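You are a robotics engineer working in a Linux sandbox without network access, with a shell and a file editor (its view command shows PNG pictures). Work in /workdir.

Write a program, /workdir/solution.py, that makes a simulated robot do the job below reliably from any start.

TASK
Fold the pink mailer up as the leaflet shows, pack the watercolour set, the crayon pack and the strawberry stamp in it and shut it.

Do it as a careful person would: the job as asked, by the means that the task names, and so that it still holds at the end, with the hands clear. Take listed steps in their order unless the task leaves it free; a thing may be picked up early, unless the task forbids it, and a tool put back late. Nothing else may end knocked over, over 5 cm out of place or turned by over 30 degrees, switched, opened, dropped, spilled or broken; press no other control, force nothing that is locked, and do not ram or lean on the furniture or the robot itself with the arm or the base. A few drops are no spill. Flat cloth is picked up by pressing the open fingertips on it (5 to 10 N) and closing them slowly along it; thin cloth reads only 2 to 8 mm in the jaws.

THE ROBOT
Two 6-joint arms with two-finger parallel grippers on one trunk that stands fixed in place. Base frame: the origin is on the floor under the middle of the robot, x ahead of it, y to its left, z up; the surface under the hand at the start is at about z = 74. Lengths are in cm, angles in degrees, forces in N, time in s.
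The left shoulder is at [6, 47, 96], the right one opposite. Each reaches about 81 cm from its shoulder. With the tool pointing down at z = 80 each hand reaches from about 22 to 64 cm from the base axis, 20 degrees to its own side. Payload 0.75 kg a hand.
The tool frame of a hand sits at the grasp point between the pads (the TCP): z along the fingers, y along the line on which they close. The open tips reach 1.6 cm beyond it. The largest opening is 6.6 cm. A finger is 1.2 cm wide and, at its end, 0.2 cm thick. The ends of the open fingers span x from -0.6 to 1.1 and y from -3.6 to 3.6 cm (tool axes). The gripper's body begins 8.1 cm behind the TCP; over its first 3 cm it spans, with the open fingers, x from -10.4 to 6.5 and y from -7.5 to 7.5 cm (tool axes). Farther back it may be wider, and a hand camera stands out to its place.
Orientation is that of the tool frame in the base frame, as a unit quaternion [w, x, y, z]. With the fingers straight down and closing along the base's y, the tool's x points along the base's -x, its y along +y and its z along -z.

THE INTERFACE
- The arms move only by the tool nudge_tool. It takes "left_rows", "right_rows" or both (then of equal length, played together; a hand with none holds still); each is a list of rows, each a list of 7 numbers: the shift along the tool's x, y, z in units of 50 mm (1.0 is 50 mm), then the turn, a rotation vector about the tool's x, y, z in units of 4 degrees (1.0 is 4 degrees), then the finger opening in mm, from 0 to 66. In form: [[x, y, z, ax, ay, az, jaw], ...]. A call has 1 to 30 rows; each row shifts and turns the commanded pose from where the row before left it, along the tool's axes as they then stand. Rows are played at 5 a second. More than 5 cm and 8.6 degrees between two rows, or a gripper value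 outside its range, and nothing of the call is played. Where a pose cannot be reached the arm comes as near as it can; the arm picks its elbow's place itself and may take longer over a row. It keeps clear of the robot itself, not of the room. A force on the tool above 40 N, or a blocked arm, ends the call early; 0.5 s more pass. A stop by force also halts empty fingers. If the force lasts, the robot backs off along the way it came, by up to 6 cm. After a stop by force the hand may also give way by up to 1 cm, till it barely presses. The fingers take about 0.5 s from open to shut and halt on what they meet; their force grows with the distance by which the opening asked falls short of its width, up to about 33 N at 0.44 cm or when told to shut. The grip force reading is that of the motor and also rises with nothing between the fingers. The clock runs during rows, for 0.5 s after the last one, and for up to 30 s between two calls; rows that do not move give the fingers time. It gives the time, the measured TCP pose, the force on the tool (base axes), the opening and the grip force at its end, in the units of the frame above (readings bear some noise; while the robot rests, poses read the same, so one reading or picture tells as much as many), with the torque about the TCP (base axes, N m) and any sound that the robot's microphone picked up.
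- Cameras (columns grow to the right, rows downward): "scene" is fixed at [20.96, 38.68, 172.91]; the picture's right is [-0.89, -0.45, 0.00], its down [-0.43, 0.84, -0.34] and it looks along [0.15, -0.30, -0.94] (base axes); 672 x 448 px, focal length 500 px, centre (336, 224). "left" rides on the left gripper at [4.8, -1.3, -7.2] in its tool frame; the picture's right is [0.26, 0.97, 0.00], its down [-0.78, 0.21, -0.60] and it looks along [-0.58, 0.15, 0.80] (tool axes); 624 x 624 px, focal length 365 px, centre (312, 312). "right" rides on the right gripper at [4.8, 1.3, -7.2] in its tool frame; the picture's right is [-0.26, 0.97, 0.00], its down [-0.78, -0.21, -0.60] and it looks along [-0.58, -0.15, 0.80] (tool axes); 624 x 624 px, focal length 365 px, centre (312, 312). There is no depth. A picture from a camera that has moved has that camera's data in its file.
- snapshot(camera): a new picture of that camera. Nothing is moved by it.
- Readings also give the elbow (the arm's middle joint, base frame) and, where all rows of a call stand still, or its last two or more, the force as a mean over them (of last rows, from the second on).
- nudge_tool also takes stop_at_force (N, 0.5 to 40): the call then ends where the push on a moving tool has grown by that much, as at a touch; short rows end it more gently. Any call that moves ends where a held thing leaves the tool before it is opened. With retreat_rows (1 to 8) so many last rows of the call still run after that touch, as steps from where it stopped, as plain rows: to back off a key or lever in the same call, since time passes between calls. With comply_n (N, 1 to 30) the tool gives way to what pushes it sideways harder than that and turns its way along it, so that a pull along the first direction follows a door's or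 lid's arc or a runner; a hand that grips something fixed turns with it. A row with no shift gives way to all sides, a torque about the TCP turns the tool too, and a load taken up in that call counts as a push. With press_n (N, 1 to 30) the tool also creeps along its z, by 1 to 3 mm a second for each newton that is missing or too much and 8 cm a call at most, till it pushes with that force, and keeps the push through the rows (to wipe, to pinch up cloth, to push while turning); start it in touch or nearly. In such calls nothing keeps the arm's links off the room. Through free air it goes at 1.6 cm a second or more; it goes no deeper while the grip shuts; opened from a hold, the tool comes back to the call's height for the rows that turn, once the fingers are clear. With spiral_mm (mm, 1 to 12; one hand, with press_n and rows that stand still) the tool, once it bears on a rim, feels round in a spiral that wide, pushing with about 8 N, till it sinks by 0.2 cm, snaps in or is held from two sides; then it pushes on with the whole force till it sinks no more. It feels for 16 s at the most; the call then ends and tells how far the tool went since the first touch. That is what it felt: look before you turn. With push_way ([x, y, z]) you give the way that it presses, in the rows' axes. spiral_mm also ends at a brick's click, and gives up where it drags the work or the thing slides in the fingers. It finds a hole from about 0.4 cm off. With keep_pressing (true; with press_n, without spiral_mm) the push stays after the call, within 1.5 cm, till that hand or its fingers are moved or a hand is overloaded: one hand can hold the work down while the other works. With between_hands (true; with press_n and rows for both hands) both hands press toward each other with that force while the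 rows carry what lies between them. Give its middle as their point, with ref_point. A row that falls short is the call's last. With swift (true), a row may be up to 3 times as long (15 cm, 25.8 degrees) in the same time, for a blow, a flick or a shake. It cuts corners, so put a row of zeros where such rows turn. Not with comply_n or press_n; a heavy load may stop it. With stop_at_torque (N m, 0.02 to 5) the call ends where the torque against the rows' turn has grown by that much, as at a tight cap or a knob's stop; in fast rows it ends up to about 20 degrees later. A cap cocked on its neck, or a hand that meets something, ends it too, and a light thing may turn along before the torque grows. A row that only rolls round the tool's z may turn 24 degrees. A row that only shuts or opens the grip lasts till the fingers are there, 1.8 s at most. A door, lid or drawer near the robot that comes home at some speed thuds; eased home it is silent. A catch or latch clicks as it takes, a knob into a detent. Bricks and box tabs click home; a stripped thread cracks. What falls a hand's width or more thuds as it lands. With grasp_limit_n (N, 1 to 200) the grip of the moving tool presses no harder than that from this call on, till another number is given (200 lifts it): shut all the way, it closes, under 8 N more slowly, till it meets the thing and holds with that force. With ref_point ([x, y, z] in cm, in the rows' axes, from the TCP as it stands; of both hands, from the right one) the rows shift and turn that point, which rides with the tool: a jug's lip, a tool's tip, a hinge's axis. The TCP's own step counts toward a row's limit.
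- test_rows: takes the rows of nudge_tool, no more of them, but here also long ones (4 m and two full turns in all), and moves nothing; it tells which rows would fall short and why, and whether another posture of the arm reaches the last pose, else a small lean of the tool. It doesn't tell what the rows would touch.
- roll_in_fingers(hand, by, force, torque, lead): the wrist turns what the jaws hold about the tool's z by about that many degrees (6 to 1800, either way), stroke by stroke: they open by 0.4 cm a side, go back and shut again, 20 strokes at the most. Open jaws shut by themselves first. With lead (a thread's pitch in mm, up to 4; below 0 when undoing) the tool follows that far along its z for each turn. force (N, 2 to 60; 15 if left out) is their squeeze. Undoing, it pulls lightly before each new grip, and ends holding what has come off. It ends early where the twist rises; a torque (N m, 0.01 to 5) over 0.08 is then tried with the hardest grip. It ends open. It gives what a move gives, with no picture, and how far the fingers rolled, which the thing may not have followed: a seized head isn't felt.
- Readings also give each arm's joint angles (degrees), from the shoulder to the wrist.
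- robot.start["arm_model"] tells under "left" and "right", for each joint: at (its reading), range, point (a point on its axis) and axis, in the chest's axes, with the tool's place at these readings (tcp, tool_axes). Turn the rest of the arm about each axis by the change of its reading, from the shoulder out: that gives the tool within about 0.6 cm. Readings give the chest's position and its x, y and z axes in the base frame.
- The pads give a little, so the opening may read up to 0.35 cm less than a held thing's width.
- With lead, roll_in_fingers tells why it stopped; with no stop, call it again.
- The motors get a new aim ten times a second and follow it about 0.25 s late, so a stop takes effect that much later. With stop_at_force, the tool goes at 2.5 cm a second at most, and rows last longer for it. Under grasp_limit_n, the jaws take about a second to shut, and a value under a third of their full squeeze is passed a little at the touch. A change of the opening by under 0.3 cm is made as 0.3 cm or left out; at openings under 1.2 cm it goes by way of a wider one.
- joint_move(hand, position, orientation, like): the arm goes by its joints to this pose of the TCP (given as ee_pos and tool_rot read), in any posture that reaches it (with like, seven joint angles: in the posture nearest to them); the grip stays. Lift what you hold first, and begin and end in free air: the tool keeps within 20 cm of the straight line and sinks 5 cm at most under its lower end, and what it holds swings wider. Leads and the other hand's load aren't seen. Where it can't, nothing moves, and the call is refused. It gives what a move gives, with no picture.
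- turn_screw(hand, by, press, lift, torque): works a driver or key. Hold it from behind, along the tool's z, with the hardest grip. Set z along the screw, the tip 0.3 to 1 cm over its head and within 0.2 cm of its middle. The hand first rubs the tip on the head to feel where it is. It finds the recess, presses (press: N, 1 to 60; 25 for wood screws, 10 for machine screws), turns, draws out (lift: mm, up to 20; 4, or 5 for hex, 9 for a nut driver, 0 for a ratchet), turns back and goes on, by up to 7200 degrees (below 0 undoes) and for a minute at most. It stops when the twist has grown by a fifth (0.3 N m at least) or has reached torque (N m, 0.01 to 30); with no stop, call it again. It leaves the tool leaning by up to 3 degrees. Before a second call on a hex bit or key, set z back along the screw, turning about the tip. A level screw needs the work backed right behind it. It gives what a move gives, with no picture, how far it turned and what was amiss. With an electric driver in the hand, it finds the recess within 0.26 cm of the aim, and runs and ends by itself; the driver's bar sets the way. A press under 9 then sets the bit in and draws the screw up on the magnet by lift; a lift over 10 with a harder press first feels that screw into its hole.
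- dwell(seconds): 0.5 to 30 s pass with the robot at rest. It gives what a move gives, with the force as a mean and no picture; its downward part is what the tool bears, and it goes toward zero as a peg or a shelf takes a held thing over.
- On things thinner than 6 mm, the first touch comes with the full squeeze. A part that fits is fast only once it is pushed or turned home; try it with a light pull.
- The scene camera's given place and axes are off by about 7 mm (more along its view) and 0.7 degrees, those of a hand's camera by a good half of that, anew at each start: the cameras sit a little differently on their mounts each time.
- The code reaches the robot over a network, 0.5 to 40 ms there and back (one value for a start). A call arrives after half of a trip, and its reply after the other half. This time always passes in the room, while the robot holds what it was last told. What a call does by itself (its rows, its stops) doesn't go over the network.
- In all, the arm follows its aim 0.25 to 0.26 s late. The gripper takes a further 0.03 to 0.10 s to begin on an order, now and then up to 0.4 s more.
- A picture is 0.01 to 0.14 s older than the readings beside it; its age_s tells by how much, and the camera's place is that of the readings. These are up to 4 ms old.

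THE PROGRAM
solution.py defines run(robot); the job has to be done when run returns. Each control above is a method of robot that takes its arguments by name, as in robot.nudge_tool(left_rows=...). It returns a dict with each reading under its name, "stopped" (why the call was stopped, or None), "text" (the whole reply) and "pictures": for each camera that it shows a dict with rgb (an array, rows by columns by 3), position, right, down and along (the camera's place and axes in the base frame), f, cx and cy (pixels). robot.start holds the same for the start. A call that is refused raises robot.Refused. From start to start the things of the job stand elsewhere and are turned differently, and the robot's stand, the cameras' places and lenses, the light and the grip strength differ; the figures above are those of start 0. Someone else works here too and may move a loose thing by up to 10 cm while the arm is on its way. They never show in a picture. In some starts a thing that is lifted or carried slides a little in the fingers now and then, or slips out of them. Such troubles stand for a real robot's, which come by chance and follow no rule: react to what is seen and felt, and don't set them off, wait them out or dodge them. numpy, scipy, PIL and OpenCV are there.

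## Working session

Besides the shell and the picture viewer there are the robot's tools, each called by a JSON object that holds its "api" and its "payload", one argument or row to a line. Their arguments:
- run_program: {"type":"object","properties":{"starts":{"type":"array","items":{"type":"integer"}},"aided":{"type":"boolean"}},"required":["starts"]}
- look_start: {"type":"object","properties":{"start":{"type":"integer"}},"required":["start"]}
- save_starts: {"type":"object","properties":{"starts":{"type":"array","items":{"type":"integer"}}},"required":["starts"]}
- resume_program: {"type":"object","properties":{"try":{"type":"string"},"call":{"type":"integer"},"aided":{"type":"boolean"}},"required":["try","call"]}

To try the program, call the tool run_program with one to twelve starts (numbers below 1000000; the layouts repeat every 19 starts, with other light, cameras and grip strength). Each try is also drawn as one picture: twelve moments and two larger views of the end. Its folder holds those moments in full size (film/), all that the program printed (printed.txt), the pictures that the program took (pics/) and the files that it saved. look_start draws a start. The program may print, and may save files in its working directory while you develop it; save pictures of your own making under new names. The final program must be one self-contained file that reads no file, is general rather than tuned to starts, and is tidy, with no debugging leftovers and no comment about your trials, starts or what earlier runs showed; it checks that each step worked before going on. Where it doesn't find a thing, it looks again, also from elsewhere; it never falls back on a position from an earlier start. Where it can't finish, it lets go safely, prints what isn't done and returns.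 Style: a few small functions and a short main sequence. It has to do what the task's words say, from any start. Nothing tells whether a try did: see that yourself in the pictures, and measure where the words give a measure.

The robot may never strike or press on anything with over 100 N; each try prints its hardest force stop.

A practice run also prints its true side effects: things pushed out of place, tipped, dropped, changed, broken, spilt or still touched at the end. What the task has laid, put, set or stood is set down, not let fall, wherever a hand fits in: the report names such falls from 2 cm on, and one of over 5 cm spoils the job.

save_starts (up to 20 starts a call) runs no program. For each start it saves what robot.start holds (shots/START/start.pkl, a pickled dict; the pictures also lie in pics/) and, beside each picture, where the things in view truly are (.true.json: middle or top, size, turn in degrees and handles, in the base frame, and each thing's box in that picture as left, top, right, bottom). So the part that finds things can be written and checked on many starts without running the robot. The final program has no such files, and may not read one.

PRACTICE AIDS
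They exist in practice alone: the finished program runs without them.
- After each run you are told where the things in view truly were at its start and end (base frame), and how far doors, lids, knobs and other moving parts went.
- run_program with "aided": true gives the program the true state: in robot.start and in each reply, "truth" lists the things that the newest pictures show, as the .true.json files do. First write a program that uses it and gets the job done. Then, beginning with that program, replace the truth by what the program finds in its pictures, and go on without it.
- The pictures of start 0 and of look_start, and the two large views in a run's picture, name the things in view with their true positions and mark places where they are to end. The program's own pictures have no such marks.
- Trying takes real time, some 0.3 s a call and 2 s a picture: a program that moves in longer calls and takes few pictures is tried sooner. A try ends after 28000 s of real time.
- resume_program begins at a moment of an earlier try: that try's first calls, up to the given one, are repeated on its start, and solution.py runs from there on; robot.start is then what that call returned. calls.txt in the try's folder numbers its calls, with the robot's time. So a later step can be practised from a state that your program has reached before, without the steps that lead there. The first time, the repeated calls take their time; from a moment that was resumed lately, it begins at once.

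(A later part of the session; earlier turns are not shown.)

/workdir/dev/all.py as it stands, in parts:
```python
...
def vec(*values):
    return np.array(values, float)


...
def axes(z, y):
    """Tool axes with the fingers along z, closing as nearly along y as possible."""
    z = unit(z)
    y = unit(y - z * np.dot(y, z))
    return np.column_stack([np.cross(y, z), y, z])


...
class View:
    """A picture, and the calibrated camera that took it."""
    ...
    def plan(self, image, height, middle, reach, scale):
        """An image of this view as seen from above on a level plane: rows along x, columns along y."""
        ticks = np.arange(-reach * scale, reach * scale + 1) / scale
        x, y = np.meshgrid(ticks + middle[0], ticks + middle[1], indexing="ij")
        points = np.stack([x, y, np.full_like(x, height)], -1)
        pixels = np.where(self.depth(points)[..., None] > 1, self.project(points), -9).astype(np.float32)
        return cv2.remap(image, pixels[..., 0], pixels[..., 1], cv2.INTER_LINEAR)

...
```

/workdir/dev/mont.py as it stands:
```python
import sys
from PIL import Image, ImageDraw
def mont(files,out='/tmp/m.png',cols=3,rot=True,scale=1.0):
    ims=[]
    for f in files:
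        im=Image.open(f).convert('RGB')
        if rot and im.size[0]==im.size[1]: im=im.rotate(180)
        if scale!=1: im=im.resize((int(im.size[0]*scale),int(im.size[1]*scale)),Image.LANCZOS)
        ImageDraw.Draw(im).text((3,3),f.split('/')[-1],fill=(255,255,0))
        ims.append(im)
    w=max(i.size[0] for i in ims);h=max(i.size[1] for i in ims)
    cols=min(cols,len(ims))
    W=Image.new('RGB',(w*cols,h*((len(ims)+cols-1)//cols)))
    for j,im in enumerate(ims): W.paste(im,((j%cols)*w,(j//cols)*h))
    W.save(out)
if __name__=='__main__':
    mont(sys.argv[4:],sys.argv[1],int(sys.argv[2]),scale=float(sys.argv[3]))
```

```bash
cd /workdir; cat src/e_fold.py src/g_shut.py
```

```text
# ---------------------------------------------------------------- folding

PLACE = ("x", "y", "yaw")
CLEAR_OF_LID = {1: -3.2, -1: -1.5}  # by side: u at which an upright hand's camera misses the lid and its wing


def look(rig, mailer, *creases):
    """Update the mailer's place, and the angles of these creases, from a scene picture."""
    view = View(rig)
    place = {"x": 1.5, "y": 1.5, "yaw": 4}
    seek(view, mailer)
    fit_mailer([view], mailer, place, (20, 12, 8))
    for name in creases:
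        scan([view], mailer, name, range(0, 100, 4))
    bent = [name for name in PANELS if mailer.state[name] or name in creases]
    errors = fit_mailer([view], mailer, {**place, **dict.fromkeys(bent, 6)}, (12, 8, 4))
    report(rig, mailer, view, errors, bent)  #DEV


def slide(rig, mailer, goal):
    """Slide the mailer to (x, y, yaw) with the left fingertips pressed on its bottom."""
    arm = rig.left
    for _ in range(4):
        start = vec(*(mailer.state[name] for name in PLACE))
        if np.all(np.abs(goal - start) < (1, 1, 3)):
            return
        hold(rig, arm, mailer, (-0.3, -2.5), 28, 52)
        path = [press(mailer.but(dict(zip(PLACE, start + (goal - start) * share))), arm, (-0.3, -2.5), 28, 52, 5)
                for share in np.linspace(0, 1, 7)]
        rig.move({arm: path})
        for _ in range(2):
            arm.sag = arm.sag + (arm.goal().p - arm.pose()[0]) * (1, 1, 0)
            rig.move({arm: path[-1:] * 2})
        where(rig, mailer, "slid", arm)  #DEV
        mailer.state.update(zip(PLACE, goal))
        arm.sag = np.zeros(3)
        let_go(rig, arm)
        look(rig, mailer)
    raise Trouble("the mailer doesn't slide into place")


class Lever:
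    """Poses in which the trailing finger of an open hand pries up a panel by its edge."""

    def __init__(self, mailer, name, edge, aside=0, finger=1):
        _, hinge, axis, _ = PANELS[name]
        self.mailer, self.out, self.finger = mailer, np.cross(Z, axis), finger
        self.radius = (vec(*edge, 0) - hinge) @ self.out
        self.hinge = vec(*edge, 0) - self.radius * self.out
        self.fingers = rot(self.out, aside) @ (-cos(8) * Z - sin(8) * self.out)

    def at(self, angle, below=0.0, squeeze=0.0, down=0.0, off=0.0):
        """With the edge at this angle, the fingertip lower than it and `off` farther out, squeezing along the panel."""
        way, normal = cos(angle) * self.out + sin(angle) * Z, cos(angle) * Z - sin(angle) * self.out
        point = self.hinge + self.radius * way + below * self.fingers + off * self.out
        lift = 2 * normal if squeeze and not down else 0
        return self.mailer.touch(point, self.fingers, self.out * self.finger, OPEN, self.finger, lift - squeeze * way - down * Z)

    def near(self, angle):
        """Poses in free air that lead to the edge."""
        below = min(self.radius * sin(angle), 1.5)
        return [self.at(angle, -12, off=-3), self.at(angle, -3, off=-0.5),
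                self.at(angle, min(below, self.radius * sin(angle) - 1.2), off=1)]

    def stroke(self, start, end):
        """Poses that take up the edge and raise it. Off the table only the friction of a hard squeeze can do that."""
        below = min(self.radius * sin(start), 1.5)
        down, squeeze = (4, 8) if below < 0.6 else (0, 5)
        return [self.at(start, below, 0, down, 0.7), self.at(start, below, squeeze, down)] + [
            self.at(angle, below, np.interp(angle, (45, 80), (squeeze, 1))) for angle in np.linspace(start, end, 13)[1:]]

    def away(self, angle):
        return [self.at(0.8 * angle, 1), self.at(0.5 * angle, 1, off=1), self.at(0.5 * angle, -3, off=0.5),
                self.at(0.5 * angle, -10, off=-3)]


def press(mailer, arm, spot, lean, jaw, load):
    """The pose that presses the mailer on the table at (u, v), the hand leaning out to its own side."""
    return mailer.touch((*spot, CARD), leaning(-90 * arm.side, lean), X * arm.side, jaw, 0, (0, 0, -load))


def hold(rig, arm, mailer, spot, lean=45, jaw=20):
    pose = press(mailer, arm, spot, lean, jaw, 10)
    rig.approach({arm: [pose.shifted(Z).backed(12), pose.shifted(Z)]})
    rig.move({arm: [pose.shifted(0), pose]}, 0.5)


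def let_go(rig, arm):
    rig.move({arm: [arm.goal().shifted(0), arm.goal().shifted(Z), arm.goal().backed(12).shifted(Z)]})
    park(rig, arm)


def pry(rig, arm, lever, start, end):
    """Raise a panel from one angle to another, while the other hand holds the mailer down in line with the push."""
    other = rig.other(arm)
    rig.approach({arm: lever.near(start)})
    stroke, held = lever.stroke(start, end), other.goal()
    rig.move({arm: stroke, other: [held._replace(push=held.push - pose.push * (0.25, 0.25, 0)) for pose in stroke]}, 0.4)
    truth(rig, "lifted", arm); where(rig, lever.mailer)  #DEV


def raise_panel(rig, arm, mailer, name, edge, spot, enough, lean=45):
    """Pry a panel up, again and again, till it stays at least so far up."""
    for _ in range(5):
        start = max(mailer.state[name], 0)
        if start >= enough:
            return
        end, lever = 40 if start < 8 else 85, Lever(mailer, name, edge)
        hold(rig, rig.other(arm), mailer, spot, lean)
        pry(rig, arm, lever, start, end)
        rig.wait(2)
        rig.move({arm: lever.away(end)})
        park(rig, arm)
        let_go(rig, rig.other(arm))
        look(rig, mailer, name)
    raise Trouble(f"the {name} doesn't come up")


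def swing_back_wall(rig, mailer, angle):
    """Take the left wing and swing the lid with the back wall up to this angle."""
    start, wing = mailer.state["back"], mailer.state["wing", 1]

    def grip(back, jaw=SHUT, lead=0):
        swung = mailer.but({"back": back, ("wing", 1): np.interp(back, (start, start + 55), (wing, 0))})
        pose = swung.pinch(("wing", 1), (22, 14), -Y, Z, jaw)
        return pose._replace(tool=rot(mailer.frame()[1][:, 1], lead) @ pose.tool)

    left, right = rig.arms
    hold(rig, right, mailer, (4.5, -19))
    rig.approach({left: [grip(start, 40).backed(10), grip(start, 40).backed(4)]})
    rig.move({left: [grip(start, 40), *[grip(start)] * 3]})
    truth(rig, "pinched"); where(rig, mailer)  #DEV
    rig.move({left: [grip(back, SHUT, -8) for back in np.linspace(start, angle, 20)[1:]]}, 0.8)
    truth(rig, "swung"); where(rig, mailer)  #DEV
    rig.wait(6)
    rest = 0.55 * angle
    rig.move({left: [grip(back) for back in np.linspace(angle, rest, 8)]})
    rig.move({left: [grip(rest, 45), grip(rest, 45).backed(8)]})
    park(rig, left)
    let_go(rig, right)
    mailer.state.update({"back": rest, ("wing", 1): 15})
    look(rig, mailer, "back", ("wing", 1))


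def fold_front_wall(rig, mailer):
    """Pry the front wall up and push it well over."""
    left, right = rig.arms
    for _ in range(3):
        raise_panel(rig, left, mailer, "front", (-13.3, -3.5), (2, -6.5), 12)
        if mailer.state["front"] > 72:
            return
        lever = Lever(mailer, "front", (-13.3, -2.3), 21)
        hold(rig, right, mailer, (2.5, -9.5))
        pry(rig, left, lever, mailer.state["front"], 137)
        rig.wait(6)
        truth(rig, "over", left); where(rig, mailer)  #DEV
        rig.move({left: [lever.at(angle, 1.5) for angle in (120, 100, 80, 65)] + [lever.at(65, -7)]})
        park(rig, left)
        let_go(rig, right)
        look(rig, mailer, "front")
    raise Trouble("the front wall doesn't stay up")


def turn_ear(rig, arm, mailer, wall, angle=148):
    """Push an ear round its crease with one finger of the open hand, well past square."""
    ear, end = (wall + " ear", arm.side), 1 if wall == "back" else -1

    def push(turned, off=0.4):
        state = {ear: turned, wall: np.interp(turned, (0, 90), (mailer.state[wall], 90))}
        turn, shift = mailer.but({**dict.fromkeys(PLACE, 0), **state}).placements()[ear]
        point = shift + turn @ vec(8.8 * end, 14.8 * arm.side, -off) - TABLE * Z
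        heading = arm.side * np.interp(turned, (-20, 0, 40, 140), (-78, -92, -92, -84 + 8 * end))
        lean = 42 if wall == "back" else np.interp(turned, (-20, 60), (22, 42))
        return mailer.touch(point, leaning(heading, lean), level(heading - 90), OPEN, -arm.side * end)

    start, off = (0, 2.4) if wall == "back" else (-20, 3.5)  # pushing the front wall over bends its ears outward
    if mailer.state[ear] > 45:
        start, off = 45, 1.5
    rig.approach({arm: [push(start, off).backed(10), push(start, off)]})
    rig.move({arm: [push(turned) for turned in np.linspace(start, angle, 13)]}, 0.8)
    rig.wait(4)
    truth(rig, "ear", arm); where(rig, mailer)  #DEV
    rig.move({arm: [push(turned) for turned in np.linspace(angle, 70, 6)] + [push(70).backed(10)]})
    mailer.state[ear] = 82
    truth(rig, "after", arm)  #DEV


def fold_ears(rig, mailer):
    for arm in rig.arms:
        if mailer.state["back ear", arm.side] > 60: continue  #DEV
        hold(rig, rig.other(arm), mailer, (-0.6, -4.5 - 2 * arm.side), 32, 52)
        for wall in ("front", "back"):
            turn_ear(rig, arm, mailer, wall)
        park(rig, arm)
        let_go(rig, rig.other(arm))
        look(rig, mailer)


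def lift_flap(rig, arm, mailer):
    """Slip the lower finger of the open hand under a side flap whose edge is off the table, and stand it up."""
    def under(angle, radius=11.5):
        point = -1, arm.side * (HALF_WIDTH + radius * cos(angle)), 0.25 + radius * sin(angle)
        return mailer.touch(point, leaning(-90 * arm.side, 55), Y, OPEN, arm.side)

    rig.approach({arm: [under(30, 22), under(0, 16)]})
    rig.move({arm: [under(0, 12.6)]}, 0.5)
    truth(rig, "under", arm, None); where(rig, mailer, "", arm)  #DEV
    rig.move({arm: [under(angle) for angle in range(10, 91, 10)]}, 0.7)
    rig.wait(2)
    truth(rig, "lifted", arm, None); where(rig, mailer, "", arm)  #DEV
    rig.move({arm: [under(80), under(60), under(40, 14), under(40, 22)]})


def astride(mailer, side, height, jaw, load=0):
    """The pose with the fingers on both sides of a side wall, the camera toward the lid."""
    return mailer.touch((CLEAR_OF_LID[side], 10.45 * side, height), -Z, -Y, jaw, 0, (0, 0, -load))


def roll_side(rig, arm, mailer):
    """One finger rolls the inner wall over the ears and pushes its foot home; the other keeps the outer wall upright."""
    s = arm.side

    def poses(*path):  # v and w of the leading fingertip, lean, opening
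        return [mailer.touch((CLEAR_OF_LID[s], v * s, w), leaning(-90 * s, lean), -Y, jaw, s) for v, w, lean, jaw in path]

    rig.approach({arm: poses((24, 15, 18, 66), (22, 8, 20, 66))})
    rig.move({arm: poses((17, 9, 22, 66), (13, 10.2, 26, 66), (10.3, 10.5, 26, 66), (8.4, 10.1, 26, 66),
                         (6.8, 8.6, 26, 66), (6.2, 6.7, 26, 58), (6.5, 5.1, 22, 49), (6.7, 3.2, 12, 44),
                         (7.2, 1.6, 3, 39), (7.3, 0.1, 0, 37))}, 0.5)
    truth(rig, "low", arm); where(rig, mailer, "", arm)  #DEV
    rig.move({arm: poses((10, 0.2, 0, 10), *[(10.45, 0.3, 0, SHUT)] * 3)}, 0.25)
    truth(rig, "shut", arm); where(rig, mailer, "", arm)  #DEV
    rig.move({arm: poses((8.5, 0.6, 0, 36), (6, 1.5, 3, 66), (5.6, 5, 14, 66), (6.2, 9, 24, 66), (9, 12, 24, 66))}, 0.6)
    truth(rig, "open", arm)  #DEV


def bear_down(rig, arm, mailer, load):
    """Lay the fingers across a side wall and press on it."""
    def across(height, push=0):
        return mailer.touch((-2.5, 8.5 * arm.side, height), leaning(-90 * arm.side, 60), X * arm.side, 20, 0, (0, 0, -push))

    rig.approach({arm: [across(10).backed(8), across(7.5)]})
    rig.move({arm: [across(6.3), across(6, load), across(6, load)]}, 0.7)


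def grip_wall(rig, arm, mailer):
    """Take a finished side wall in the jaws."""
    above, low = (astride(mailer, arm.side, height, 40) for height in (10, 4.5))
    rig.approach({arm: [above.shifted(6 * Z - 2 * X), above]})
    rig.move({arm: [low] + [low._replace(jaw=SHUT)] * 3})


def carry(rig, arm, mailer, goal):
    """Slide the mailer to (x, y, yaw) by the side wall in the jaws, and hold it down there."""
    mailer.state.update(zip(PLACE, goal))
    rig.move({arm: [astride(mailer, arm.side, 4.5, SHUT, load) for load in (3, 10)]})


def square_walls(rig, arm, mailer):
    """Lay the fingers across the two ears of this side and draw them down, so that front and back wall stand upright."""
    def across(height, jaw, load=0):
        return mailer.touch((0, 8.6 * arm.side, height), leaning(-90 * arm.side, 72), X * arm.side, jaw, 0, (0, 0, -load))

    rig.approach({arm: [across(13, OPEN).backed(5), across(8, OPEN)]})
    rig.move({arm: [across(6.8, OPEN), across(6.5, OPEN, 3), across(6.2, 48, 5), across(5.8, 32, 7),
                    across(5.5, 22, 6)]}, 0.3)


# ---------------------------------------------------------------- shutting

def crease_tuck(rig, arm, mailer, angle=112):
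    """Pinch the tuck flap from the side and roll it over."""
    def grip(turned, jaw=SHUT):
        return mailer.but({"tuck": turned}).pinch("tuck", (29.1, 8.3 * arm.side), level(-100 * arm.side), Z * arm.side, jaw)

    start, rest = mailer.state["tuck"], 0.52 * angle
    rig.approach({arm: [grip(start, 50).backed(12), grip(start, 50).backed(5)]})
    rig.move({arm: [grip(start, 50), *[grip(start)] * 3]})
    truth(rig, "pinched"); where(rig, mailer)  #DEV
    rig.move({arm: [grip(turned) for turned in np.linspace(start, angle, 9)]})
    rig.wait(2)
    truth(rig, "rolled"); where(rig, mailer)  #DEV
    rig.move({arm: [grip(turned) for turned in np.linspace(angle, rest, 4)] + [grip(rest, 40), grip(rest, 40).backed(10)]})
    mailer.state["tuck"] = rest


def fold_wing(rig, arm, mailer, angle=168):
    """Push a wing round with the front finger till the jaws squeeze it against the lid."""
    s = arm.side

    def push(turned, off=0.15):
        turn, shift = mailer.but({**dict.fromkeys(PLACE, 0), ("wing", s): turned}).placements()["wing", s]
        point = shift + turn @ vec(18.8, 14 * s, -off * (turned < 140)) - TABLE * Z
        return mailer.touch(point, leaning(-90 * s, 78), -X * s, np.interp(turned, (110, 180), (OPEN, 5)), s)

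    start = np.clip(mailer.state["wing", s] - 10, 0, 70)
    rig.approach({arm: [push(start, 2).backed(12), push(start, 2).backed(4)]})
    rig.move({arm: [push(start, 2)] + [push(turned) for turned in np.linspace(start, angle, 14)]}, 0.7)
    rig.wait(4)
    truth(rig, "squeezed", arm, None); where(rig, mailer)  #DEV
    rig.move({arm: [push(turned) for turned in np.linspace(angle, 80, 7)] + [push(80).backed(10)]})
    mailer.state["wing", s] = 92


def close_lid(rig, arm, mailer):
    """Squeeze the corner of lid and tuck flap from the side, lead the flap in behind the front wall and press the lid home."""
    s, inward = arm.side, -arm.side * mailer.frame()[1][:, 1]

    def corner(lid, tuck, off=0.0, load=0.0):
        placed = mailer.but({"lid": lid, "tuck": tuck}).placements()
        on_flap, apex, on_lid = (placed[name][1] + placed[name][0] @ vec(u, 7.3 * s, 0)
                                 for name, u in (("tuck", 29.5), ("lid", 26.15), ("lid", 22.8)))
        into = unit(on_flap + on_lid - 2 * apex)
        tool = axes(cos(23) * inward + sin(23) * into, (on_flap - on_lid) * s)
        return Pose((on_flap + on_lid) / 2 - off * into - tool @ vec(-0.35, 0, 1.6), tool,
                    min(10 * np.linalg.norm(on_flap - on_lid), OPEN), -load * Z)

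    def on_top(height, load=0):
        return mailer.touch((-2.5, 7.3 * s, height), leaning(-90 * s, 58), -X * s, OPEN, -s, (0, 0, -load))

    lid, tuck = mailer.state["lid"], mailer.state["tuck"]
    rig.approach({arm: [corner(lid, tuck, 2).backed(8), corner(lid, tuck, 1.5)]})
    rig.move({arm: [corner(lid, tuck), corner(lid, 80, 0, 1.5), corner(lid + 3, 100, 0, 3), corner(lid + 8, 118, 0, 3)]}, 0.4)
    truth(rig, "wrapped", arm, None); where(rig, mailer, rig.reply.get("right_finger_force"), arm)  #DEV
    rig.move({arm: [corner(angle, 118, 0, 2.5) for angle in np.linspace(lid + 8, 50, 6)]}, 0.6)
    truth(rig, "over", arm, None); where(rig, mailer, rig.reply.get("right_finger_force"), arm)  #DEV
    rig.move({arm: [corner(angle, 118, 0, 2.5) for angle in (60, 72)]}, 0.5)
    truth(rig, "in", arm, None); where(rig, mailer, "", arm)  #DEV
    rig.move({arm: [on_top(9.2, 1.5)]}, 0.4)
    truth(rig, "taken", arm, None); where(rig, mailer, "", arm)  #DEV
    rig.move({arm: [on_top(7.1, 2), on_top(7, 7)]}, 0.4)
    rig.wait(8)
    truth(rig, "pressed", arm, None); where(rig, mailer, "", arm)  #DEV
    rig.move({arm: [on_top(7.3), on_top(10), on_top(16).backed(8)]})
    mailer.state.update(lid=90, tuck=90)
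```

```bash
cd /workdir; cat dev/devlib.py; cat dev/dry.py dev/dryf.sh last.sh; cat dev/e29.py; ls runs | tail -5
```

```text
import pickle, os, sys, time
np.set_printoptions(precision=2, suppress=True, linewidth=200)
class Counted:
    def __init__(self, robot, n=0):
        self._r, self.n, self.start, self.Refused = robot, n, robot.start, robot.Refused
    def __getattr__(self, name):
        f = getattr(self._r, name)
        def g(**k):
            self.n += 1
            return f(**k)
        return g
def checkpoint(tag, rig, mailer, **extra):
    d = dict(arms=[dict(a.__dict__) for a in rig.arms], rig={k: v for k, v in rig.__dict__.items() if k not in ('robot', 'left', 'right', 'arms', 'views', 'reply', 'm')}, mailer=dict(mailer.__dict__), n=rig.robot.n, extra=extra)
    pickle.dump(d, open(f'ck_{tag}.pkl', 'wb')); print('CHECKPOINT', tag, 'call', rig.robot.n)
def restore(robot, path):
    d = pickle.load(open(path, 'rb'))
    rig = Rig.__new__(Rig); rig.__dict__.update(d['rig']); rig.robot = Counted(robot, d['n']) if robot else None
    rig.arms = []
    for a in d['arms']:
        arm = Arm.__new__(Arm); arm.push = np.zeros(3); arm.__dict__.update(a); rig.arms.append(arm)
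    rig.left, rig.right = rig.arms
    m = Mailer(0, 0, 0); m.__dict__.update(d['mailer'])
    return rig, m
def overlay(view, mailer, name=None):
    im = view.rgb.copy()
    for o in mailer.outlines():
        o = in_front(o, view)
        if len(o) > 2: cv2.polylines(im, [np.round(np.clip(view.project(o), -3e3, 3e3) * 8).astype(np.int32)], True, (0, 255, 0), 1, cv2.LINE_AA, 3)
    if name: cv2.imwrite(name, im[..., ::-1])
    return im
def dump_views(name, views, mailer):
    pickle.dump(([dict({k: v for k, v in v.__dict__.items() if k not in ('rig', 'arm')}, armname=v.arm.name if v.arm else None) for v in views], dict(mailer.state)), open(name, 'wb'))
def load_views(name, rig):
    ds, st = pickle.load(open(name, 'rb')); out = []
    for d in ds:
        v = View.__new__(View); v.__dict__.update(d); v.rig = rig; v.arm = getattr(rig, d['armname']) if d['armname'] else None; out.append(v)
    m = Mailer(0, 0, 0); m.state.update(st)
    return out, m
def short(n):
    w = n.replace('pink mailer', '').split()
    return ''.join(x[0] for x in w).upper() if len(w) > 1 else (w[0] if w else 'box')
KEYS = {'front ear': 'front ear', 'back ear': 'back ear', 'lid wing': 'wing', 'outer wall': 'outer', 'wall top': 'top', 'inner wall': 'inner'}
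def true_state(T, yaw0):
    st = {}; axis = {}; piv = {}; cen = {}
    for t in T:
        if t['name'] == 'pink mailer': st.update(x=t['centre'][0], y=t['centre'][1], yaw=wrap(t['yaw'] + 90), tilt=t['tilt'])
        if 'now' in t and t['name'].startswith('pink'):
            w = t['name'].replace('pink mailer ', '').split(); s = {'left': 1, 'right': -1}.get(w[0])
            key = (KEYS[' '.join(w[1:])], s) if s else {'front wall': 'front', 'back wall': 'back', 'lid': 'lid'}.get(' '.join(w), 'tuck')
            st[key] = t['now']; axis[key] = np.array(t['axis']) * (s or 1); piv[key] = np.array(t['pivot']); cen[key] = np.array(t['centre'])
    Tm = rot(Z, st.get('yaw', yaw0))
    def elev(name):
        for s in (1, -1):
            if (name, s) in axis: a = Tm.T @ axis[name, s]; return np.degrees(np.arctan2(a[2], a[0]))
    if 'back' not in st and elev('back ear') is not None: st['back'] = elev('back ear')
    if 'front' not in st and elev('front ear') is not None: st['front'] = -elev('front ear')
    if 'lid' not in st and 'back' in st and elev('wing') is not None: st['lid'] = wrap(elev('wing') - st['back'])
    for s in (1, -1):
        for k in ('top', 'inner'):
            if (k, s) in piv and ('outer', s) not in st and k == 'top' and 'x' in st:
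                a = Tm.T @ (piv[k, s] - (st['x'], st['y'], 74.15)); st['outer', s] = np.degrees(np.arctan2(a[2], a[1] * s - 10.83))
    return st
def show(st):
    n = lambda k: k if isinstance(k, str) else 'LR'[k[1] < 0] + ''.join(w[0] for w in k[0].split())
    return ' '.join(f"{n(k)}={v:.{1 if k in ('x', 'y') else 0}f}" for k, v in st.items() if abs(v) > 2.5 or k in ('x', 'y', 'yaw'))
def truth(rig, tag='', *arms):
    T = []
    for a in arms or (None,): v = View(rig, a); T += rig.truth or []
    st = true_state(T, rig.m.state['yaw']); rig.true = st
    print(f'[{tag}] #{rig.robot.n}', show({k: st[k] for k in ['x', 'y', 'yaw', 'tilt', *PANELS] if k in st}))
    return v
def where(rig, mailer, tag='', *arms):
    o, T = mailer.frame()
    print(f'  ({tag})', *[f"{a.name[0]} miss {(T.T @ (a.pose()[0] - a.goal()[0])).round(1)} {np.linalg.norm(to_rotvec(a.pose()[1].T @ a.goal()[1])):.0f}deg F {a.force.round()} w {a.width}" for a in arms or rig.arms])
def tipat(arm, m, finger=0):
    o, T = m.frame(); p, R = arm.pose()
    return T.T @ (p + R @ vec(0.25, finger * arm.width / 2, 1.6) - o)
def relook(rig, m, tag='', arms=(None,), extra={}):
    v = truth(rig, tag, *arms[::-1])
    m.state.update({k: x for k, x in rig.true.items() if k != 'tilt'})
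    e = fit_mailer([v], m, {'x': 1, 'y': 1, 'yaw': 3, **extra}, (12, 8, 4))
    print('    fit', len(e), np.median(np.abs(e)).round(2), np.round([m.state[k] for k in ('x', 'y', 'yaw', *extra)], 2))
    return v
STATES = {}
def _state(rig):
    import copy
    return copy.deepcopy(dict(arms=[dict(a.__dict__) for a in rig.arms], rig={k: v for k, v in rig.__dict__.items() if k not in ('robot', 'left', 'right', 'arms', 'views', 'reply', 'm', 'truth')}, mailer=dict(rig.m.__dict__), n=rig.robot.n))
def _save(rig):
    if getattr(rig, 'm', None) is not None and hasattr(rig.robot, 'n'):
        STATES[rig.robot.n] = _state(rig); pickle.dump(STATES, open('states.pkl', 'wb'))
_play = Rig.play
def _play2(self, tracks, **o):
    _save(self); r = _play(self, tracks, **o); _save(self); return r
Rig.play = _play2
def at(robot, name, n):
    """state of try `name` after call n"""
    S = pickle.load(open(f'/workdir/runs/{name}/states.pkl', 'rb'))
    k = max(k for k in S if k <= n); d = S[k]; d['n'] = n
    pickle.dump(d, open('/tmp/_ck.pkl', 'wb'))
    rig, m = restore(robot, '/tmp/_ck.pkl'); STATES.update({j: s for j, s in S.items() if j < k})
    return rig, m
_restore = restore
def restore(robot, path):
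    rig, m = _restore(robot, path); rig.m = m; return rig, m

_update = Rig.update
def _update2(self, reply):
    _update(self, reply)
    for l in reply['text'].split('\n'):
        if any(w in l for w in ('sound', 'click', 'heard', 'thud', 'microphone')): print('  SOUND', self.robot.n if hasattr(self.robot, 'n') else '', l[:150])
Rig.update = _update2
def report(rig, m, view, errors, creases):
    st = true_state(rig.truth or [], m.state['yaw']); rig.true = st
    print(f'[look] #{rig.robot.n}', show({k: m.state[k] for k in ('x', 'y', 'yaw', *creases)}), f'n={len(errors)} e={np.median(np.abs(errors)):.2f} | true', show({k: st[k] for k in ['x', 'y', 'yaw', 'tilt', *PANELS] if k in st}))
    _save(rig)
"""kinematic dry run of solution.py: catches unreachable poses, typos and tight clearances"""
import sys, os, io, contextlib, traceback
os.makedirs('/tmp/dry', exist_ok=True); os.chdir('/tmp/dry')
g = {'__name__': 'sol', 'DRY': True}
exec(compile(open('/workdir/solution.py').read(), 'solution.py', 'exec'), g)
exec(open('/workdir/dev/clear.py').read(), g)
np = g['np']; LIM = float(sys.argv[1]) if len(sys.argv) > 1 else 1.2
class Fake:
    start = {}; Refused = Exception
    def __getattr__(self, n): return lambda **k: {}
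margins = []; notes = {}
def play(self, tracks, carrying=False, **o):
    where = [f for f in traceback.extract_stack() if f.filename == 'solution.py' and f.name not in ('move', 'approach', 'park', 'run')][-2:]
    tag = '/'.join(f'{f.name}:{f.lineno}' for f in where)
    n = max(len(t) for t in tracks.values()); g['TIPS'] = traceback.extract_stack()[-2].name != 'move'; tag += ' SWEEP' * g['TIPS']
    for i in range(n):
        for arm, track in tracks.items():
            q, jaw, arm.push = track[min(i, len(track) - 1)]
            arm.aim = arm.read = q; arm.jaw = jaw; arm.width = jaw / 10
            d = np.minimum(q - g['JOINT_LOW'], g['JOINT_HIGH'] - q); margins.append((round(d.min()), tag, arm.name, int(d.argmin()) + 1, q.round(0)))
        if LIM > 0 and (i % 2 == 0 or i == n - 1 or g['TIPS']):
            for arm in tracks:
                other = self.left if arm is self.right else self.right
                O = np.vstack(list(g['hand_points'](other, other.aim, other.jaw).values()))
                for k, c in g['clearances'](self, self.m, arm, arm.aim, arm.jaw, O).items():
                    if c < (LIM + 1.5 if k[1] in ('plate', 'other hand') or g['TIPS'] else LIM - 0.7 if k[0] == 'finger' else LIM): d = notes.setdefault((tag, arm.name[0]), {}); d[k] = min(c, d.get(k, 9))
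    self.reply = {'text': '', 'stopped': None}
    return True
g["Rig"].align = lambda s: None; g["Rig"].play = play; g['Rig'].update = lambda s, r: None
for n in ('truth', 'relook', 'checkpoint', 'where', 'look', 'check', 'report'): g[n] = lambda *a, **k: None
def look(rig, m, *creases):
    for c in creases:
        if c in LOOK: m.state[c] = LOOK[c].pop(0) if LOOK[c] else m.state[c]
LOOK = g.get('DRY_LOOK', {}); g['look'] = look
g.update(g.get('DRY_STUBS', {}))
buf = io.StringIO()
try:
    with contextlib.redirect_stdout(buf): g['run'](Fake())
    print('dry ok; least margin', min(margins, key=lambda x: x[0]) if margins else None)
except Exception:
    print(''.join(l for l in traceback.format_exc().splitlines(True)[-12:] if '^^' not in l and '~~' not in l))
for (tag, a), d in notes.items(): print(tag, a, '; '.join(f"{k[0]}-{k[1] if isinstance(k[1], str) else k[1][0] + ' ' + 'LR'[k[1][1] < 0]} {c:.1f}" for k, c in d.items()))
#!/bin/bash
cd /workdir; ./build.sh $1 && python3 dev/dry.py $2 | grep -v '^drag:.*\(dummy-wing\|finger-back ear\|rail-plate 2\)'
#!/bin/bash
d=$(ls -d /workdir/runs/*/ | tail -1); echo $d; grep -v '^   settle' $d/printed.txt | tail -n ${1:-60}
def run(robot):
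    rig, m = at(robot, '065_start5', 351)
    left, right = rig.arms
    close_lid(rig, right, m)
    park(rig, right)
    truth(rig, 'end')
    rig.wait(30)
    truth(rig, 'end')
066_start5
067_start5
068_start5
069_start5
070_start5
```

```bash
cd /workdir; cat dev/clear.py dev/search.py; for n in 21 22 23 24 25 26 27 28; do echo "--- e$n"; cat dev/e$n.py; done
```

```text
"""hand model and clearances (dev only); exec'd into the solution's globals"""
def _box(x, y, z, s=1.0):
    g = np.stack(np.meshgrid(*[np.linspace(a, b, max(2, int((b - a) / s) + 1)) for a, b in (x, y, z)], indexing='ij'), -1)
    k = np.ones(g.shape[:3], bool); k[1:-1, 1:-1, 1:-1] = False
    return g[k]
_BODY = {'rail': _box((-2.3, 2.3), (-7.5, 7.5), (-11.1, -8.1)), 'cam': _box((2, 6.5), (-3, 3), (-11, -6.8)), 'dummy': _box((-10.4, -2), (-2.6, 2.6), (-13, -8.1)), 'wrist': _box((-3, 3), (-3, 3), (-23, -11), 1.5)}
def hand_points(arm, q, jaw):
    p, T = forward(arm.side, q + arm.offset); parts = dict(_BODY)
    t = np.linspace(0.35, 1, 8)
    parts['finger'] = np.array([(0.25 + a * (0.6 + 1.1 * k), s * (jaw / 20 + b * (0.2 + 2.2 * k)), 1.6 - 9.7 * k) for k in t for a in (-1, 1) for b in (0, 1) for s in (-1, 1)])
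    if globals().get('TIPS'): parts['tip'] = np.array([(0.25 + a * (0.6 + 1.1 * k), s * (jaw / 20 + b * (0.2 + 2.2 * k)), 1.6 - 9.7 * k) for k in np.linspace(0, 0.4, 6) for a in (-1, 1) for b in (0, 1) for s in (-1, 1)])
    out = {k: p + v @ T.T for k, v in parts.items()}
    w = p - T[:, 2] * WRIST_TO_TCP; qq = q + arm.offset
    e = vec(6, 47 * arm.side, 96) + rot(Z, -arm.side * qq[0]) @ rot(Y, qq[1] + ELBOW_BEND) @ Z * UPPER_ARM
    out['forearm'] = np.array([w + (e - w) * k + d * 3 for k in np.linspace(0, 0.7, 12) for d in np.vstack([np.eye(3), -np.eye(3)])])
    return out
def _poly_dist(P, outline):
    a, b = outline, np.roll(outline, -1, 0); d = b - a
    t = np.clip(((P[:, None, :2] - a[:, :2]) * d[:, :2]).sum(-1) / (d[:, :2] ** 2).sum(-1), 0, 1)
    dist = np.linalg.norm(P[:, None, :2] - a[:, :2] - t[..., None] * d[:, :2], axis=-1).min(1)
    cross = ((a[:, 1] > P[:, None, 1]) != (b[:, 1] > P[:, None, 1])) & (P[:, None, 0] < a[:, 0] + (P[:, None, 1] - a[:, 1]) * d[:, 0] / (d[:, 1] + 1e-12))
    return np.hypot(np.where(cross.sum(1) % 2, 0, dist), P[:, 2] - 0.15)
def clearances(rig, m, arm, q, jaw, others):
    out = {}; H = hand_points(arm, q, jaw); pl = m.placements()
    for part, P in H.items():
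        if part != 'finger': out[part, 'table'] = P[:, 2].min() - TABLE
        out[part, 'plate'] = np.hypot(np.maximum(P[:, 0] - 19.5, 0), np.maximum(np.maximum(P[:, 2] - 89, 84 - P[:, 2]), 0)).min()
        for name, (_, _, _, o) in PANELS.items():
            T, s = pl[name]
            if abs(T[2, 2]) > 0.999 and abs((s + T @ o[0])[2] - TABLE) < 0.5: continue
            out[part, name] = _poly_dist((P - s) @ T, o).min()
        if others is not None: out[part, 'other hand'] = np.linalg.norm(P[::3, None] - others[::3], axis=-1).min()
    return out
"""offline search helpers: from search import *"""
import os, itertools
os.makedirs('/tmp/dry', exist_ok=True); os.chdir('/tmp/dry')
exec(open('/workdir/dev/all.py').read()); exec(open('/workdir/dev/clear.py').read())
def fresh(name='040_start5', n=156):
    rig, m = at(None, name, n)
    for a in rig.arms: a.offset = np.zeros(6)
    return rig, m
def margin(arm, pose):
    q = inverse(arm.side, pose.p, pose.tool)
    if q is None: return -99, None
    w = np.linalg.norm(pose.p - pose.tool[:, 2] * WRIST_TO_TCP - vec(6, 47 * arm.side, 96))
    return min(np.minimum(q - JOINT_LOW - (0, 0, 0, 0, 4, 0), JOINT_HIGH - q).min(), (60.6 - w) * 5), q
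def judge(rig, cases, skip=lambda k: False, other=None, need=8):
    """cases: (arm, mailer, pose). gives (least clearance, what, least joint margin)"""
    ms = [margin(a, p) for a, m, p in cases]
    jm = min(x[0] for x in ms)
    if jm < need: return -99, 'reach', jm
    worst = (99, None)
    for (a, m, p), (_, q) in zip(cases, ms):
        O = other(a) if other else None
        for k, c in clearances(rig, m, a, q, p.jaw, O).items():
            if skip(k): continue
            c = c + 1.0 if k[0] == 'finger' else c - 1 if k[1] in ('plate', 'other hand') else c
            if c < worst[0]: worst = (c, (a.name, k))
    return round(worst[0], 1), worst[1], round(jm)
--- e21
def run(robot):
    rig, m = at(robot, '049_start5', 255)
    arm = rig.right; s = -1
    def fingers(first, lean, jaw):
        return m.touch((0, first[0] * s, first[1]), leaning(-90 * s, lean), -Y, jaw, s)
    def f(v, w, jaw, load=0, lean=0):
        return m.touch((0, s * v, w), leaning(-90 * s, lean), -Y, jaw, 0, (0, 0, -load))
    rig.move({arm: [fingers((7.6, 4.7), 12, 36), fingers((8.8, 4.6), 4, 23), fingers((9.6, 4.6), 0, 16)]}, 0.5)
    truth(rig, 'in', arm)
    rig.move({arm: [f(10.45, 4.6, 0)] * 8}, grasp_limit_n=8)
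    truth(rig, 'shut', arm); where(rig, m, '', arm); print(rig.reply.get('right_finger_force'))
    for load in (6, 10, 14, 18, 22, 26):
        try:
            rig.move({arm: [f(10.45, 4.6, 0, load)] * 3}, 0.3)
        except Trouble as e: print(e); break
        truth(rig, f'down {load}', arm); where(rig, m, '', arm)
        if tipat(arm, m)[2] < 2: break
    rig.move({arm: [f(10.45, tipat(arm, m)[2], 0), f(10.45, tipat(arm, m)[2], 0)]}, 0.5)
    truth(rig, 'eased', arm)
    rig.move({arm: [f(10.45, tipat(arm, m)[2], 30)] * 3}, 0.5, grasp_limit_n=200)
    truth(rig, 'open', arm)
--- e22
def run(robot):
    rig, m = at(robot, '051_start5', 274)
    arm = rig.right; s = -1
    m.state.update(x=34.2, y=11.3, yaw=0)
    def f(v, w, jaw, load=0, lean=0, u=0):
        return m.touch((u, s * v, w), leaning(-90 * s, lean), -Y, jaw, 0, (0, 0, -load))
    rig.move({arm: [f(10.45, 2, 36), f(10.45, 9, 36)]}, 0.8)
    truth(rig, 'out', arm)
    def t(w, load=0):
        return m.touch((0, s * 10.3, w), leaning(-90 * s, 25), -Y, 0, 0, (0, 0, -load))
    rig.move({arm: [t(9), t(7.2)]}, 0.5)
    for load in (5, 10, 15, 20):
        try:
            rig.move({arm: [t(7.0, load)] * 3}, 0.3)
        except Trouble as e: print(e); break
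        truth(rig, f'press {load}', arm); where(rig, m, '', arm)
    print(rig.reply.keys())
    rig.move({arm: [t(7.2), t(10)]}, 0.5)
    truth(rig, 'off', arm)
    rig.move({arm: [t(10).backed(6)]}); park(rig, arm); let_go(rig, rig.left); truth(rig, 'end')
--- e23
def run(robot):
    rig, m = at(robot, '055_start5', 250)
    left, right = rig.arms
    roll_side(rig, right, m)
    print('locked', lock_side(rig, right, m))
    park(rig, right)
    let_go(rig, left)
    m.state.update({'front': 90, 'back': 90, **{(k, -1): 90 for k in ('outer', 'top', 'inner', 'front ear', 'back ear')}})
    look(rig, m)
    grip_wall(rig, right, m)
    carry(rig, right, m, (36, 0, 0))
    where(rig, m, '', right)
    look(rig, m)
    s = 1; arm = left
    lever = Lever(m, ('inner', s), (-1.5, 24.87 * s), 0, -s)
    pry(rig, arm, lever, 0, 45)
    rig.wait(2)
    rig.move({arm: lever.away(45)})
    truth(rig, 'pried', arm, None)
    m.state['top', s] = m.state['inner', s] = 7
    lift_flap(rig, arm, m)
    truth(rig, 'end', arm, None)
--- e24
def run(robot):
    rig, m = at(robot, '055_start5', 255)
    arm = rig.right; s = -1
    def P(v, w, lean, jaw): return m.touch((0, v * s, w), leaning(-90 * s, lean), -Y, jaw, s)
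    def say(tag): truth(rig, tag, arm); where(rig, m, rig.reply.get('right_finger_force'), arm)
    rig.move({arm: [P(6.7, 3.2, 12, 44), P(7.2, 1.6, 3, 39), P(7.3, 0.1, 0, 37)]}, 0.5); say('low')
    for jaw in (24, 16, 10):
        rig.move({arm: [P(11 - jaw / 10, 0.2, 0, jaw)]}, 0.25); say(f'jaw {jaw}')
    rig.move({arm: [astride(m, s, 0.3, SHUT)] * 3}); say('shut')
    rig.move({arm: [astride(m, s, 0.8, 36)] * 3}); say('open')
--- e25
def run(robot):
    rig, m = at(robot, '063_start5', 310)
    left, right = rig.arms
    s = 1; arm = left
    m.state.update({('wing', 1): 86, ('outer', 1): 90, ('top', 1): 90, ('inner', 1): 90})
    print('locked', lock_side(rig, arm, m))
    truth(rig, 'end', arm, None)
    park(rig, arm)
    truth(rig, 'end', arm, None)
--- e26
def run(robot):
    rig, m = at(robot, '064_start5', 320)
    left, right = rig.arms
    carry(rig, right, m, (39, 0, 0))
    rig.move({right: [right.goal().shifted(0)._replace(jaw=40)] * 3 + [right.goal().shifted(12 * Z - 2 * X)._replace(jaw=40)]})
    park(rig, right)
    look(rig, m)
    bear_down(rig, left, m, 10)
    crease_tuck(rig, right, m)
    truth(rig, 'tuck')
    fold_wing(rig, right, m)
    truth(rig, 'wing', right, None)
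    park(rig, right)
    let_go(rig, left)
    look(rig, m)
--- e27
def run(robot):
    rig, m = at(robot, '065_start5', 351)
    left, right = rig.arms
    # turn the box by the front wall (dev only)
    def front(h, jaw, mm): return mm.touch((-6.65, 2.5, h), leaning(90, 18) + (0.2 * X if h > 5 else 0), X, jaw)
    rig.approach({right: [front(20, 40, m).backed(8), front(9, 40, m)]})
    truth(rig, 'near')
    rig.move({right: [front(4.5, 40, m)] + [front(4.5, 0, m)] * 3})
    truth(rig, 'gripped')
    m.state.update(x=41, y=0.5, yaw=13)
    rig.move({right: [front(4.5, 0, m)]}); truth(rig, 'turned')
    rig.move({right: [front(4.5, 30, m)] * 3 + [front(9, 30, m), front(12, 30, m).backed(8), front(20, 30, m).backed(8)]})
    truth(rig, 'left')
    park(rig, right)
    look(rig, m)
    assert abs(m.state['y']) < 3
    back_up(rig, left, m)
    tuck_in(rig, right, m)
    m.state.update(lid=80, tuck=100)
    press_lid(rig, right, m)
    park(rig, right)
    rig.move({left: [left.goal().shifted(2 * X), left.goal().shifted(2 * X + 14 * Y + 4 * Z)]})
    park(rig, left)
    rig.wait(10)
    truth(rig, 'end')
--- e28
def run(robot):
    rig, m = at(robot, '065_start5', 351)
    left, right = rig.arms
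    def front(h, jaw, mm): return mm.touch((-6.65, 2.5, h), leaning(90, 18) + (0.2 * X if h > 5 else 0), X, jaw)
    p = front(12, 40, m).backed(8)
    right.sag = np.zeros(3)
    track = right.sweep(right.reach(*p[:2]), 40)
    for i in range(0, len(track), 4):
        rig.play({right: track[i:i + 4]})
        truth(rig, str(tipat(right, m).round(1)) + str(right.read.round()))
    rig.move({right: [front(9, 40, m)]}, 1.5)
    truth(rig, 'near')
```

```bash
cd /workdir; python3 - <<'E'
import json
for s in (0,5):
    for t in json.load(open(f'shots/{s}/pics/000_scene.true.json')) if isinstance(json.load(open(f'shots/{s}/pics/000_scene.true.json')),list) else json.load(open(f'shots/{s}/pics/000_scene.true.json')).get('things',[]):
        if not t['name'].startswith('pink mailer '): print(s,t)
E
python3 dev/mont.py /tmp/m.png 3 0.9 shots/{0,1,4,5,13,16}/pics/000_scene.png; ls runs/065_start5 runs/065_start5/pics
```

```text
0 {'name': 'pink mailer', 'centre': [28.8, 18.9, 74.1], 'size': [21.6, 13.3, 0.3], 'yaw': -97.0, 'tilt': 0, 'foot_top_z': [74.0, 74.3], 'box': [288, 246, 404, 363]}
0 {'name': 'watercolour set', 'centre': [45.3, -25.5, 75.7], 'size': [11.0, 5.0, 1.6], 'yaw': 64.0, 'tilt': 0, 'foot_top_z': [74.9, 76.5], 'box': [344, 72, 395, 114]}
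0 {'name': 'crayon pack', 'centre': [53.4, -29.1, 75.7], 'size': [9.2, 5.4, 1.7], 'yaw': 69.0, 'tilt': 0, 'foot_top_z': [74.9, 76.6], 'box': [323, 48, 367, 88]}
0 {'name': 'strawberry stamp', 'centre': [37.3, -21.9, 75.8], 'size': [4.5, 4.5, 1.8], 'yaw': 71.0, 'tilt': 0, 'foot_top_z': [74.9, 76.7], 'box': [381, 105, 409, 132]}
0 {'name': 'prize board', 'centre': [45.3, -25.5, 74.4], 'size': [14.0, 26.0, 0.9], 'yaw': 66.0, 'tilt': 0, 'foot_top_z': [74.0, 74.9], 'box': [311, 44, 430, 152]}
5 {'name': 'pink mailer', 'centre': [31.0, 2.2, 74.1], 'size': [21.6, 13.3, 0.3], 'yaw': -102.0, 'tilt': 0, 'foot_top_z': [74.0, 74.3], 'box': [308, 264, 410, 360]}
5 {'name': 'watercolour set', 'centre': [52.5, -29.1, 75.7], 'size': [11.0, 5.0, 1.6], 'yaw': -86.0, 'tilt': 0, 'foot_top_z': [74.9, 76.5], 'box': [380, 138, 428, 181]}
5 {'name': 'crayon pack', 'centre': [43.7, -30.0, 75.7], 'size': [9.2, 5.4, 1.7], 'yaw': -81.0, 'tilt': 0, 'foot_top_z': [74.9, 76.6], 'box': [409, 163, 453, 206]}
5 {'name': 'strawberry stamp', 'centre': [61.2, -28.2, 75.8], 'size': [4.5, 4.5, 1.8], 'yaw': -79.0, 'tilt': 0, 'foot_top_z': [74.9, 76.7], 'box': [365, 121, 392, 147]}
runs/065_start5:
calls.txt
film
film.png
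pics
printed.txt
solution.py
states.pkl

runs/065_start5/pics:
389_scene.json
389_scene.png
393_scene.json
393_scene.png
400_scene.json
400_scene.png
404_scene.json
404_scene.png
406_scene.json
406_scene.png
412_right.json
412_right.png
413_scene.json
413_scene.png
415_right.json
415_right.png
416_scene.json
416_scene.png
420_scene.json
420_scene.png
```

View /tmp/m.png

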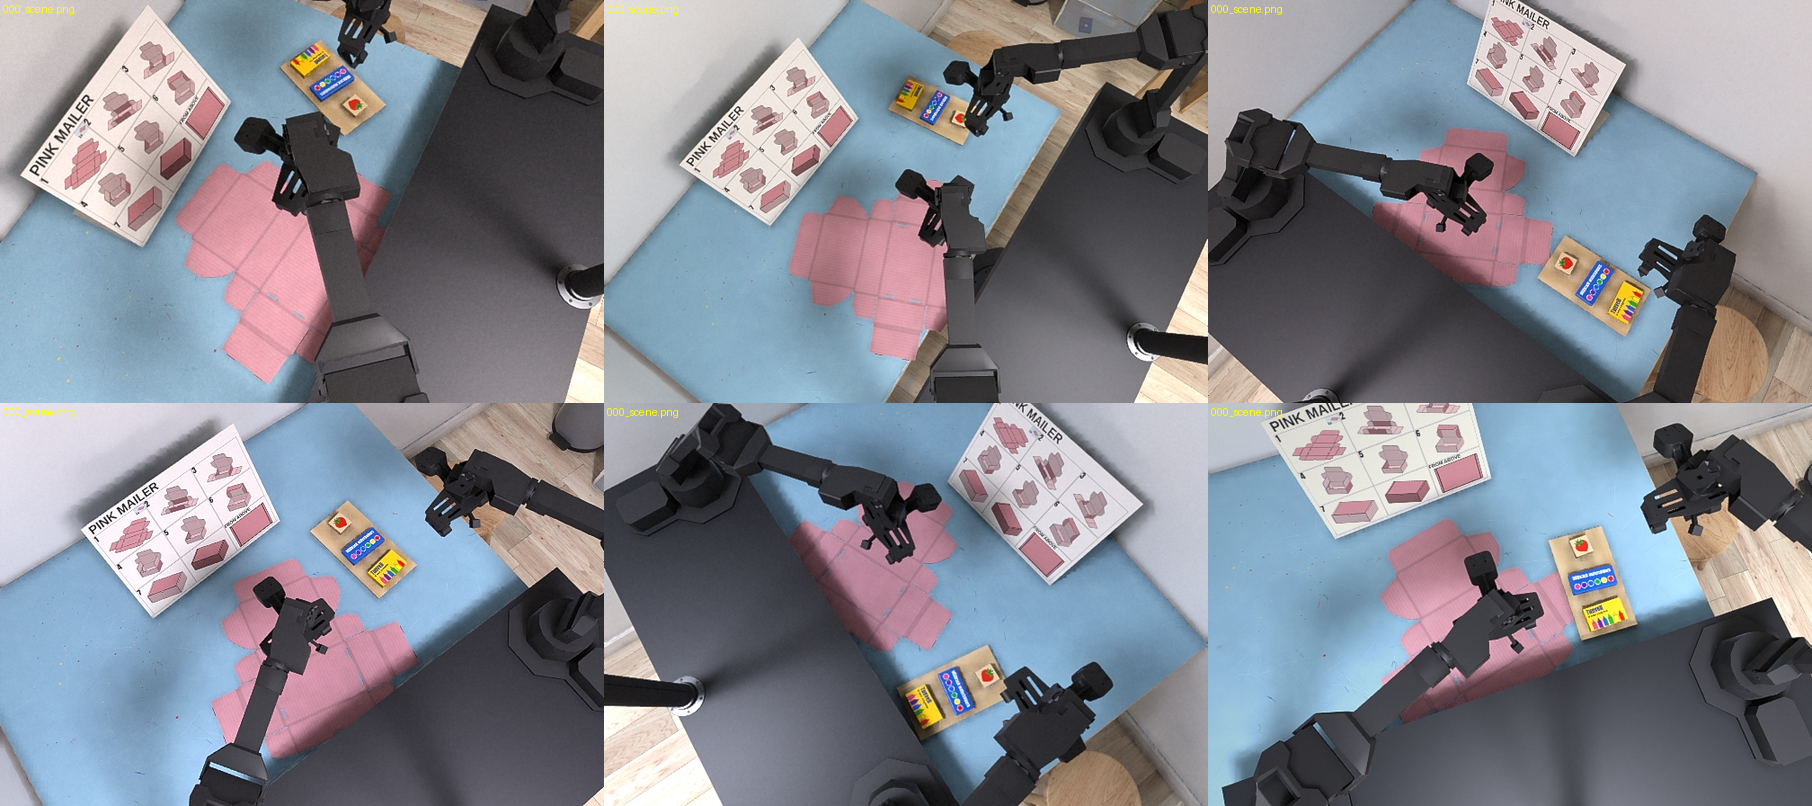

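```bash
cd /workdir; python3 - <<'E'
import json
for s in range(19):
    T=json.load(open(f'shots/{s}/pics/000_scene.true.json'))
    T=T if isinstance(T,list) else T['things']
    print(s,*[f"{t['name'][:5]}({t['centre'][0]:.0f},{t['centre'][1]:.0f},{t['yaw']:.0f})" for t in T if not t['name'].startswith('pink mailer ')])
E
python3 - <<'E'
import sys; sys.path.insert(0,'/workdir/dev')
from search import *
import pickle
# robot plate outline from scene pictures: plan view at z=89 of dark pixels
ims=[]
for s in (13,16,4,1):
    st=pickle.load(open(f'/workdir/shots/{s}/start.pkl','rb')); p=st['pictures']['scene']
    v=View.__new__(View); v.rgb=p['rgb']; v.f=p['f']; v.centre=vec(p['cx'],p['cy'])-.5; v.place=np.array(p['position']); v.axes=axes(p['along'],np.array(p['down']))
    im=v.plan(v.rgb,89,(30,-25),35,6)[::-1,::-1].copy()
    for x in (10,20,30): cv2.line(im,(0,int((65-x)*6)),(420,int((65-x)*6)),(0,255,0))
    for y in (-20,-30,-40,-50): cv2.line(im,(int((10-y)*6),0),(int((10-y)*6),420),(0,255,0))
    ims.append(im)
cv2.imwrite('/tmp/m.png',np.hstack(ims)[...,::-1])
E
```

```text
0 pink (29,19,-97) water(45,-26,64) crayo(53,-29,69) straw(37,-22,71) prize(45,-26,66)
1 pink (38,15,-66) water(57,-30,93) crayo(66,-29,98) straw(48,-30,100) prize(57,-30,95)
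2 pink (32,14,-81) water(50,-27,-75) crayo(42,-30,-70) straw(58,-24,-68) prize(50,-27,-73)
3 pink (30,6,-115) water(42,-35,47) crayo(49,-41,52) straw(36,-29,54) prize(42,-35,49)
4 pink (30,3,-62) water(39,-34,-1) crayo(39,-43,4) straw(39,-26,6) prize(39,-34,1)
5 pink (31,2,-102) water(52,-29,-86) crayo(44,-30,-81) straw(61,-28,-79)
6 pink (27,8,-105) water(38,-31,-177) crayo(37,-23,-172) straw(39,-40,-170) prize(38,-31,-175)
7 pink (30,14,-61) water(41,-25,-81) crayo(32,-26,-76) straw(49,-23,-74) prize(41,-25,-79)
8 pink (28,5,-67) water(36,-31,138) crayo(42,-24,143) straw(31,-38,145) prize(36,-31,140)
9 pink (28,14,-80) water(45,-32,-29) crayo(41,-40,-24) straw(49,-24,-22) prize(45,-32,-27)
10 pink (26,6,-68) water(45,-33,161) crayo(47,-24,166) straw(42,-41,168) prize(45,-33,163)
11 pink (32,-2,-90) water(42,-29,112) crayo(51,-26,117) straw(34,-33,119) prize(42,-29,114)
12 pink (35,18,-125) water(51,-25,-76) crayo(43,-28,-71) straw(60,-23,-69)
13 pink (28,4,-68) water(32,-34,-101) crayo(23,-32,-96) straw(41,-35,-94) prize(32,-34,-99)
14 pink (29,3,-109) water(39,-29,-90) crayo(30,-30,-85) straw(48,-29,-83) prize(39,-29,-88)
15 pink (29,10,-115) water(44,-28,-104) crayo(35,-26,-99) straw(52,-30,-97) prize(44,-28,-102)
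16 pink (29,2,-76) water(36,-27,-94) crayo(27,-26,-89) straw(44,-27,-87)
17 pink (33,13,-81) water(40,-30,59) crayo(48,-34,64) straw(32,-26,66) prize(40,-30,61)
18 pink (38,9,-54) water(42,-26,-67) crayo(34,-30,-62) straw(50,-22,-60) prize(42,-26,-65)
```

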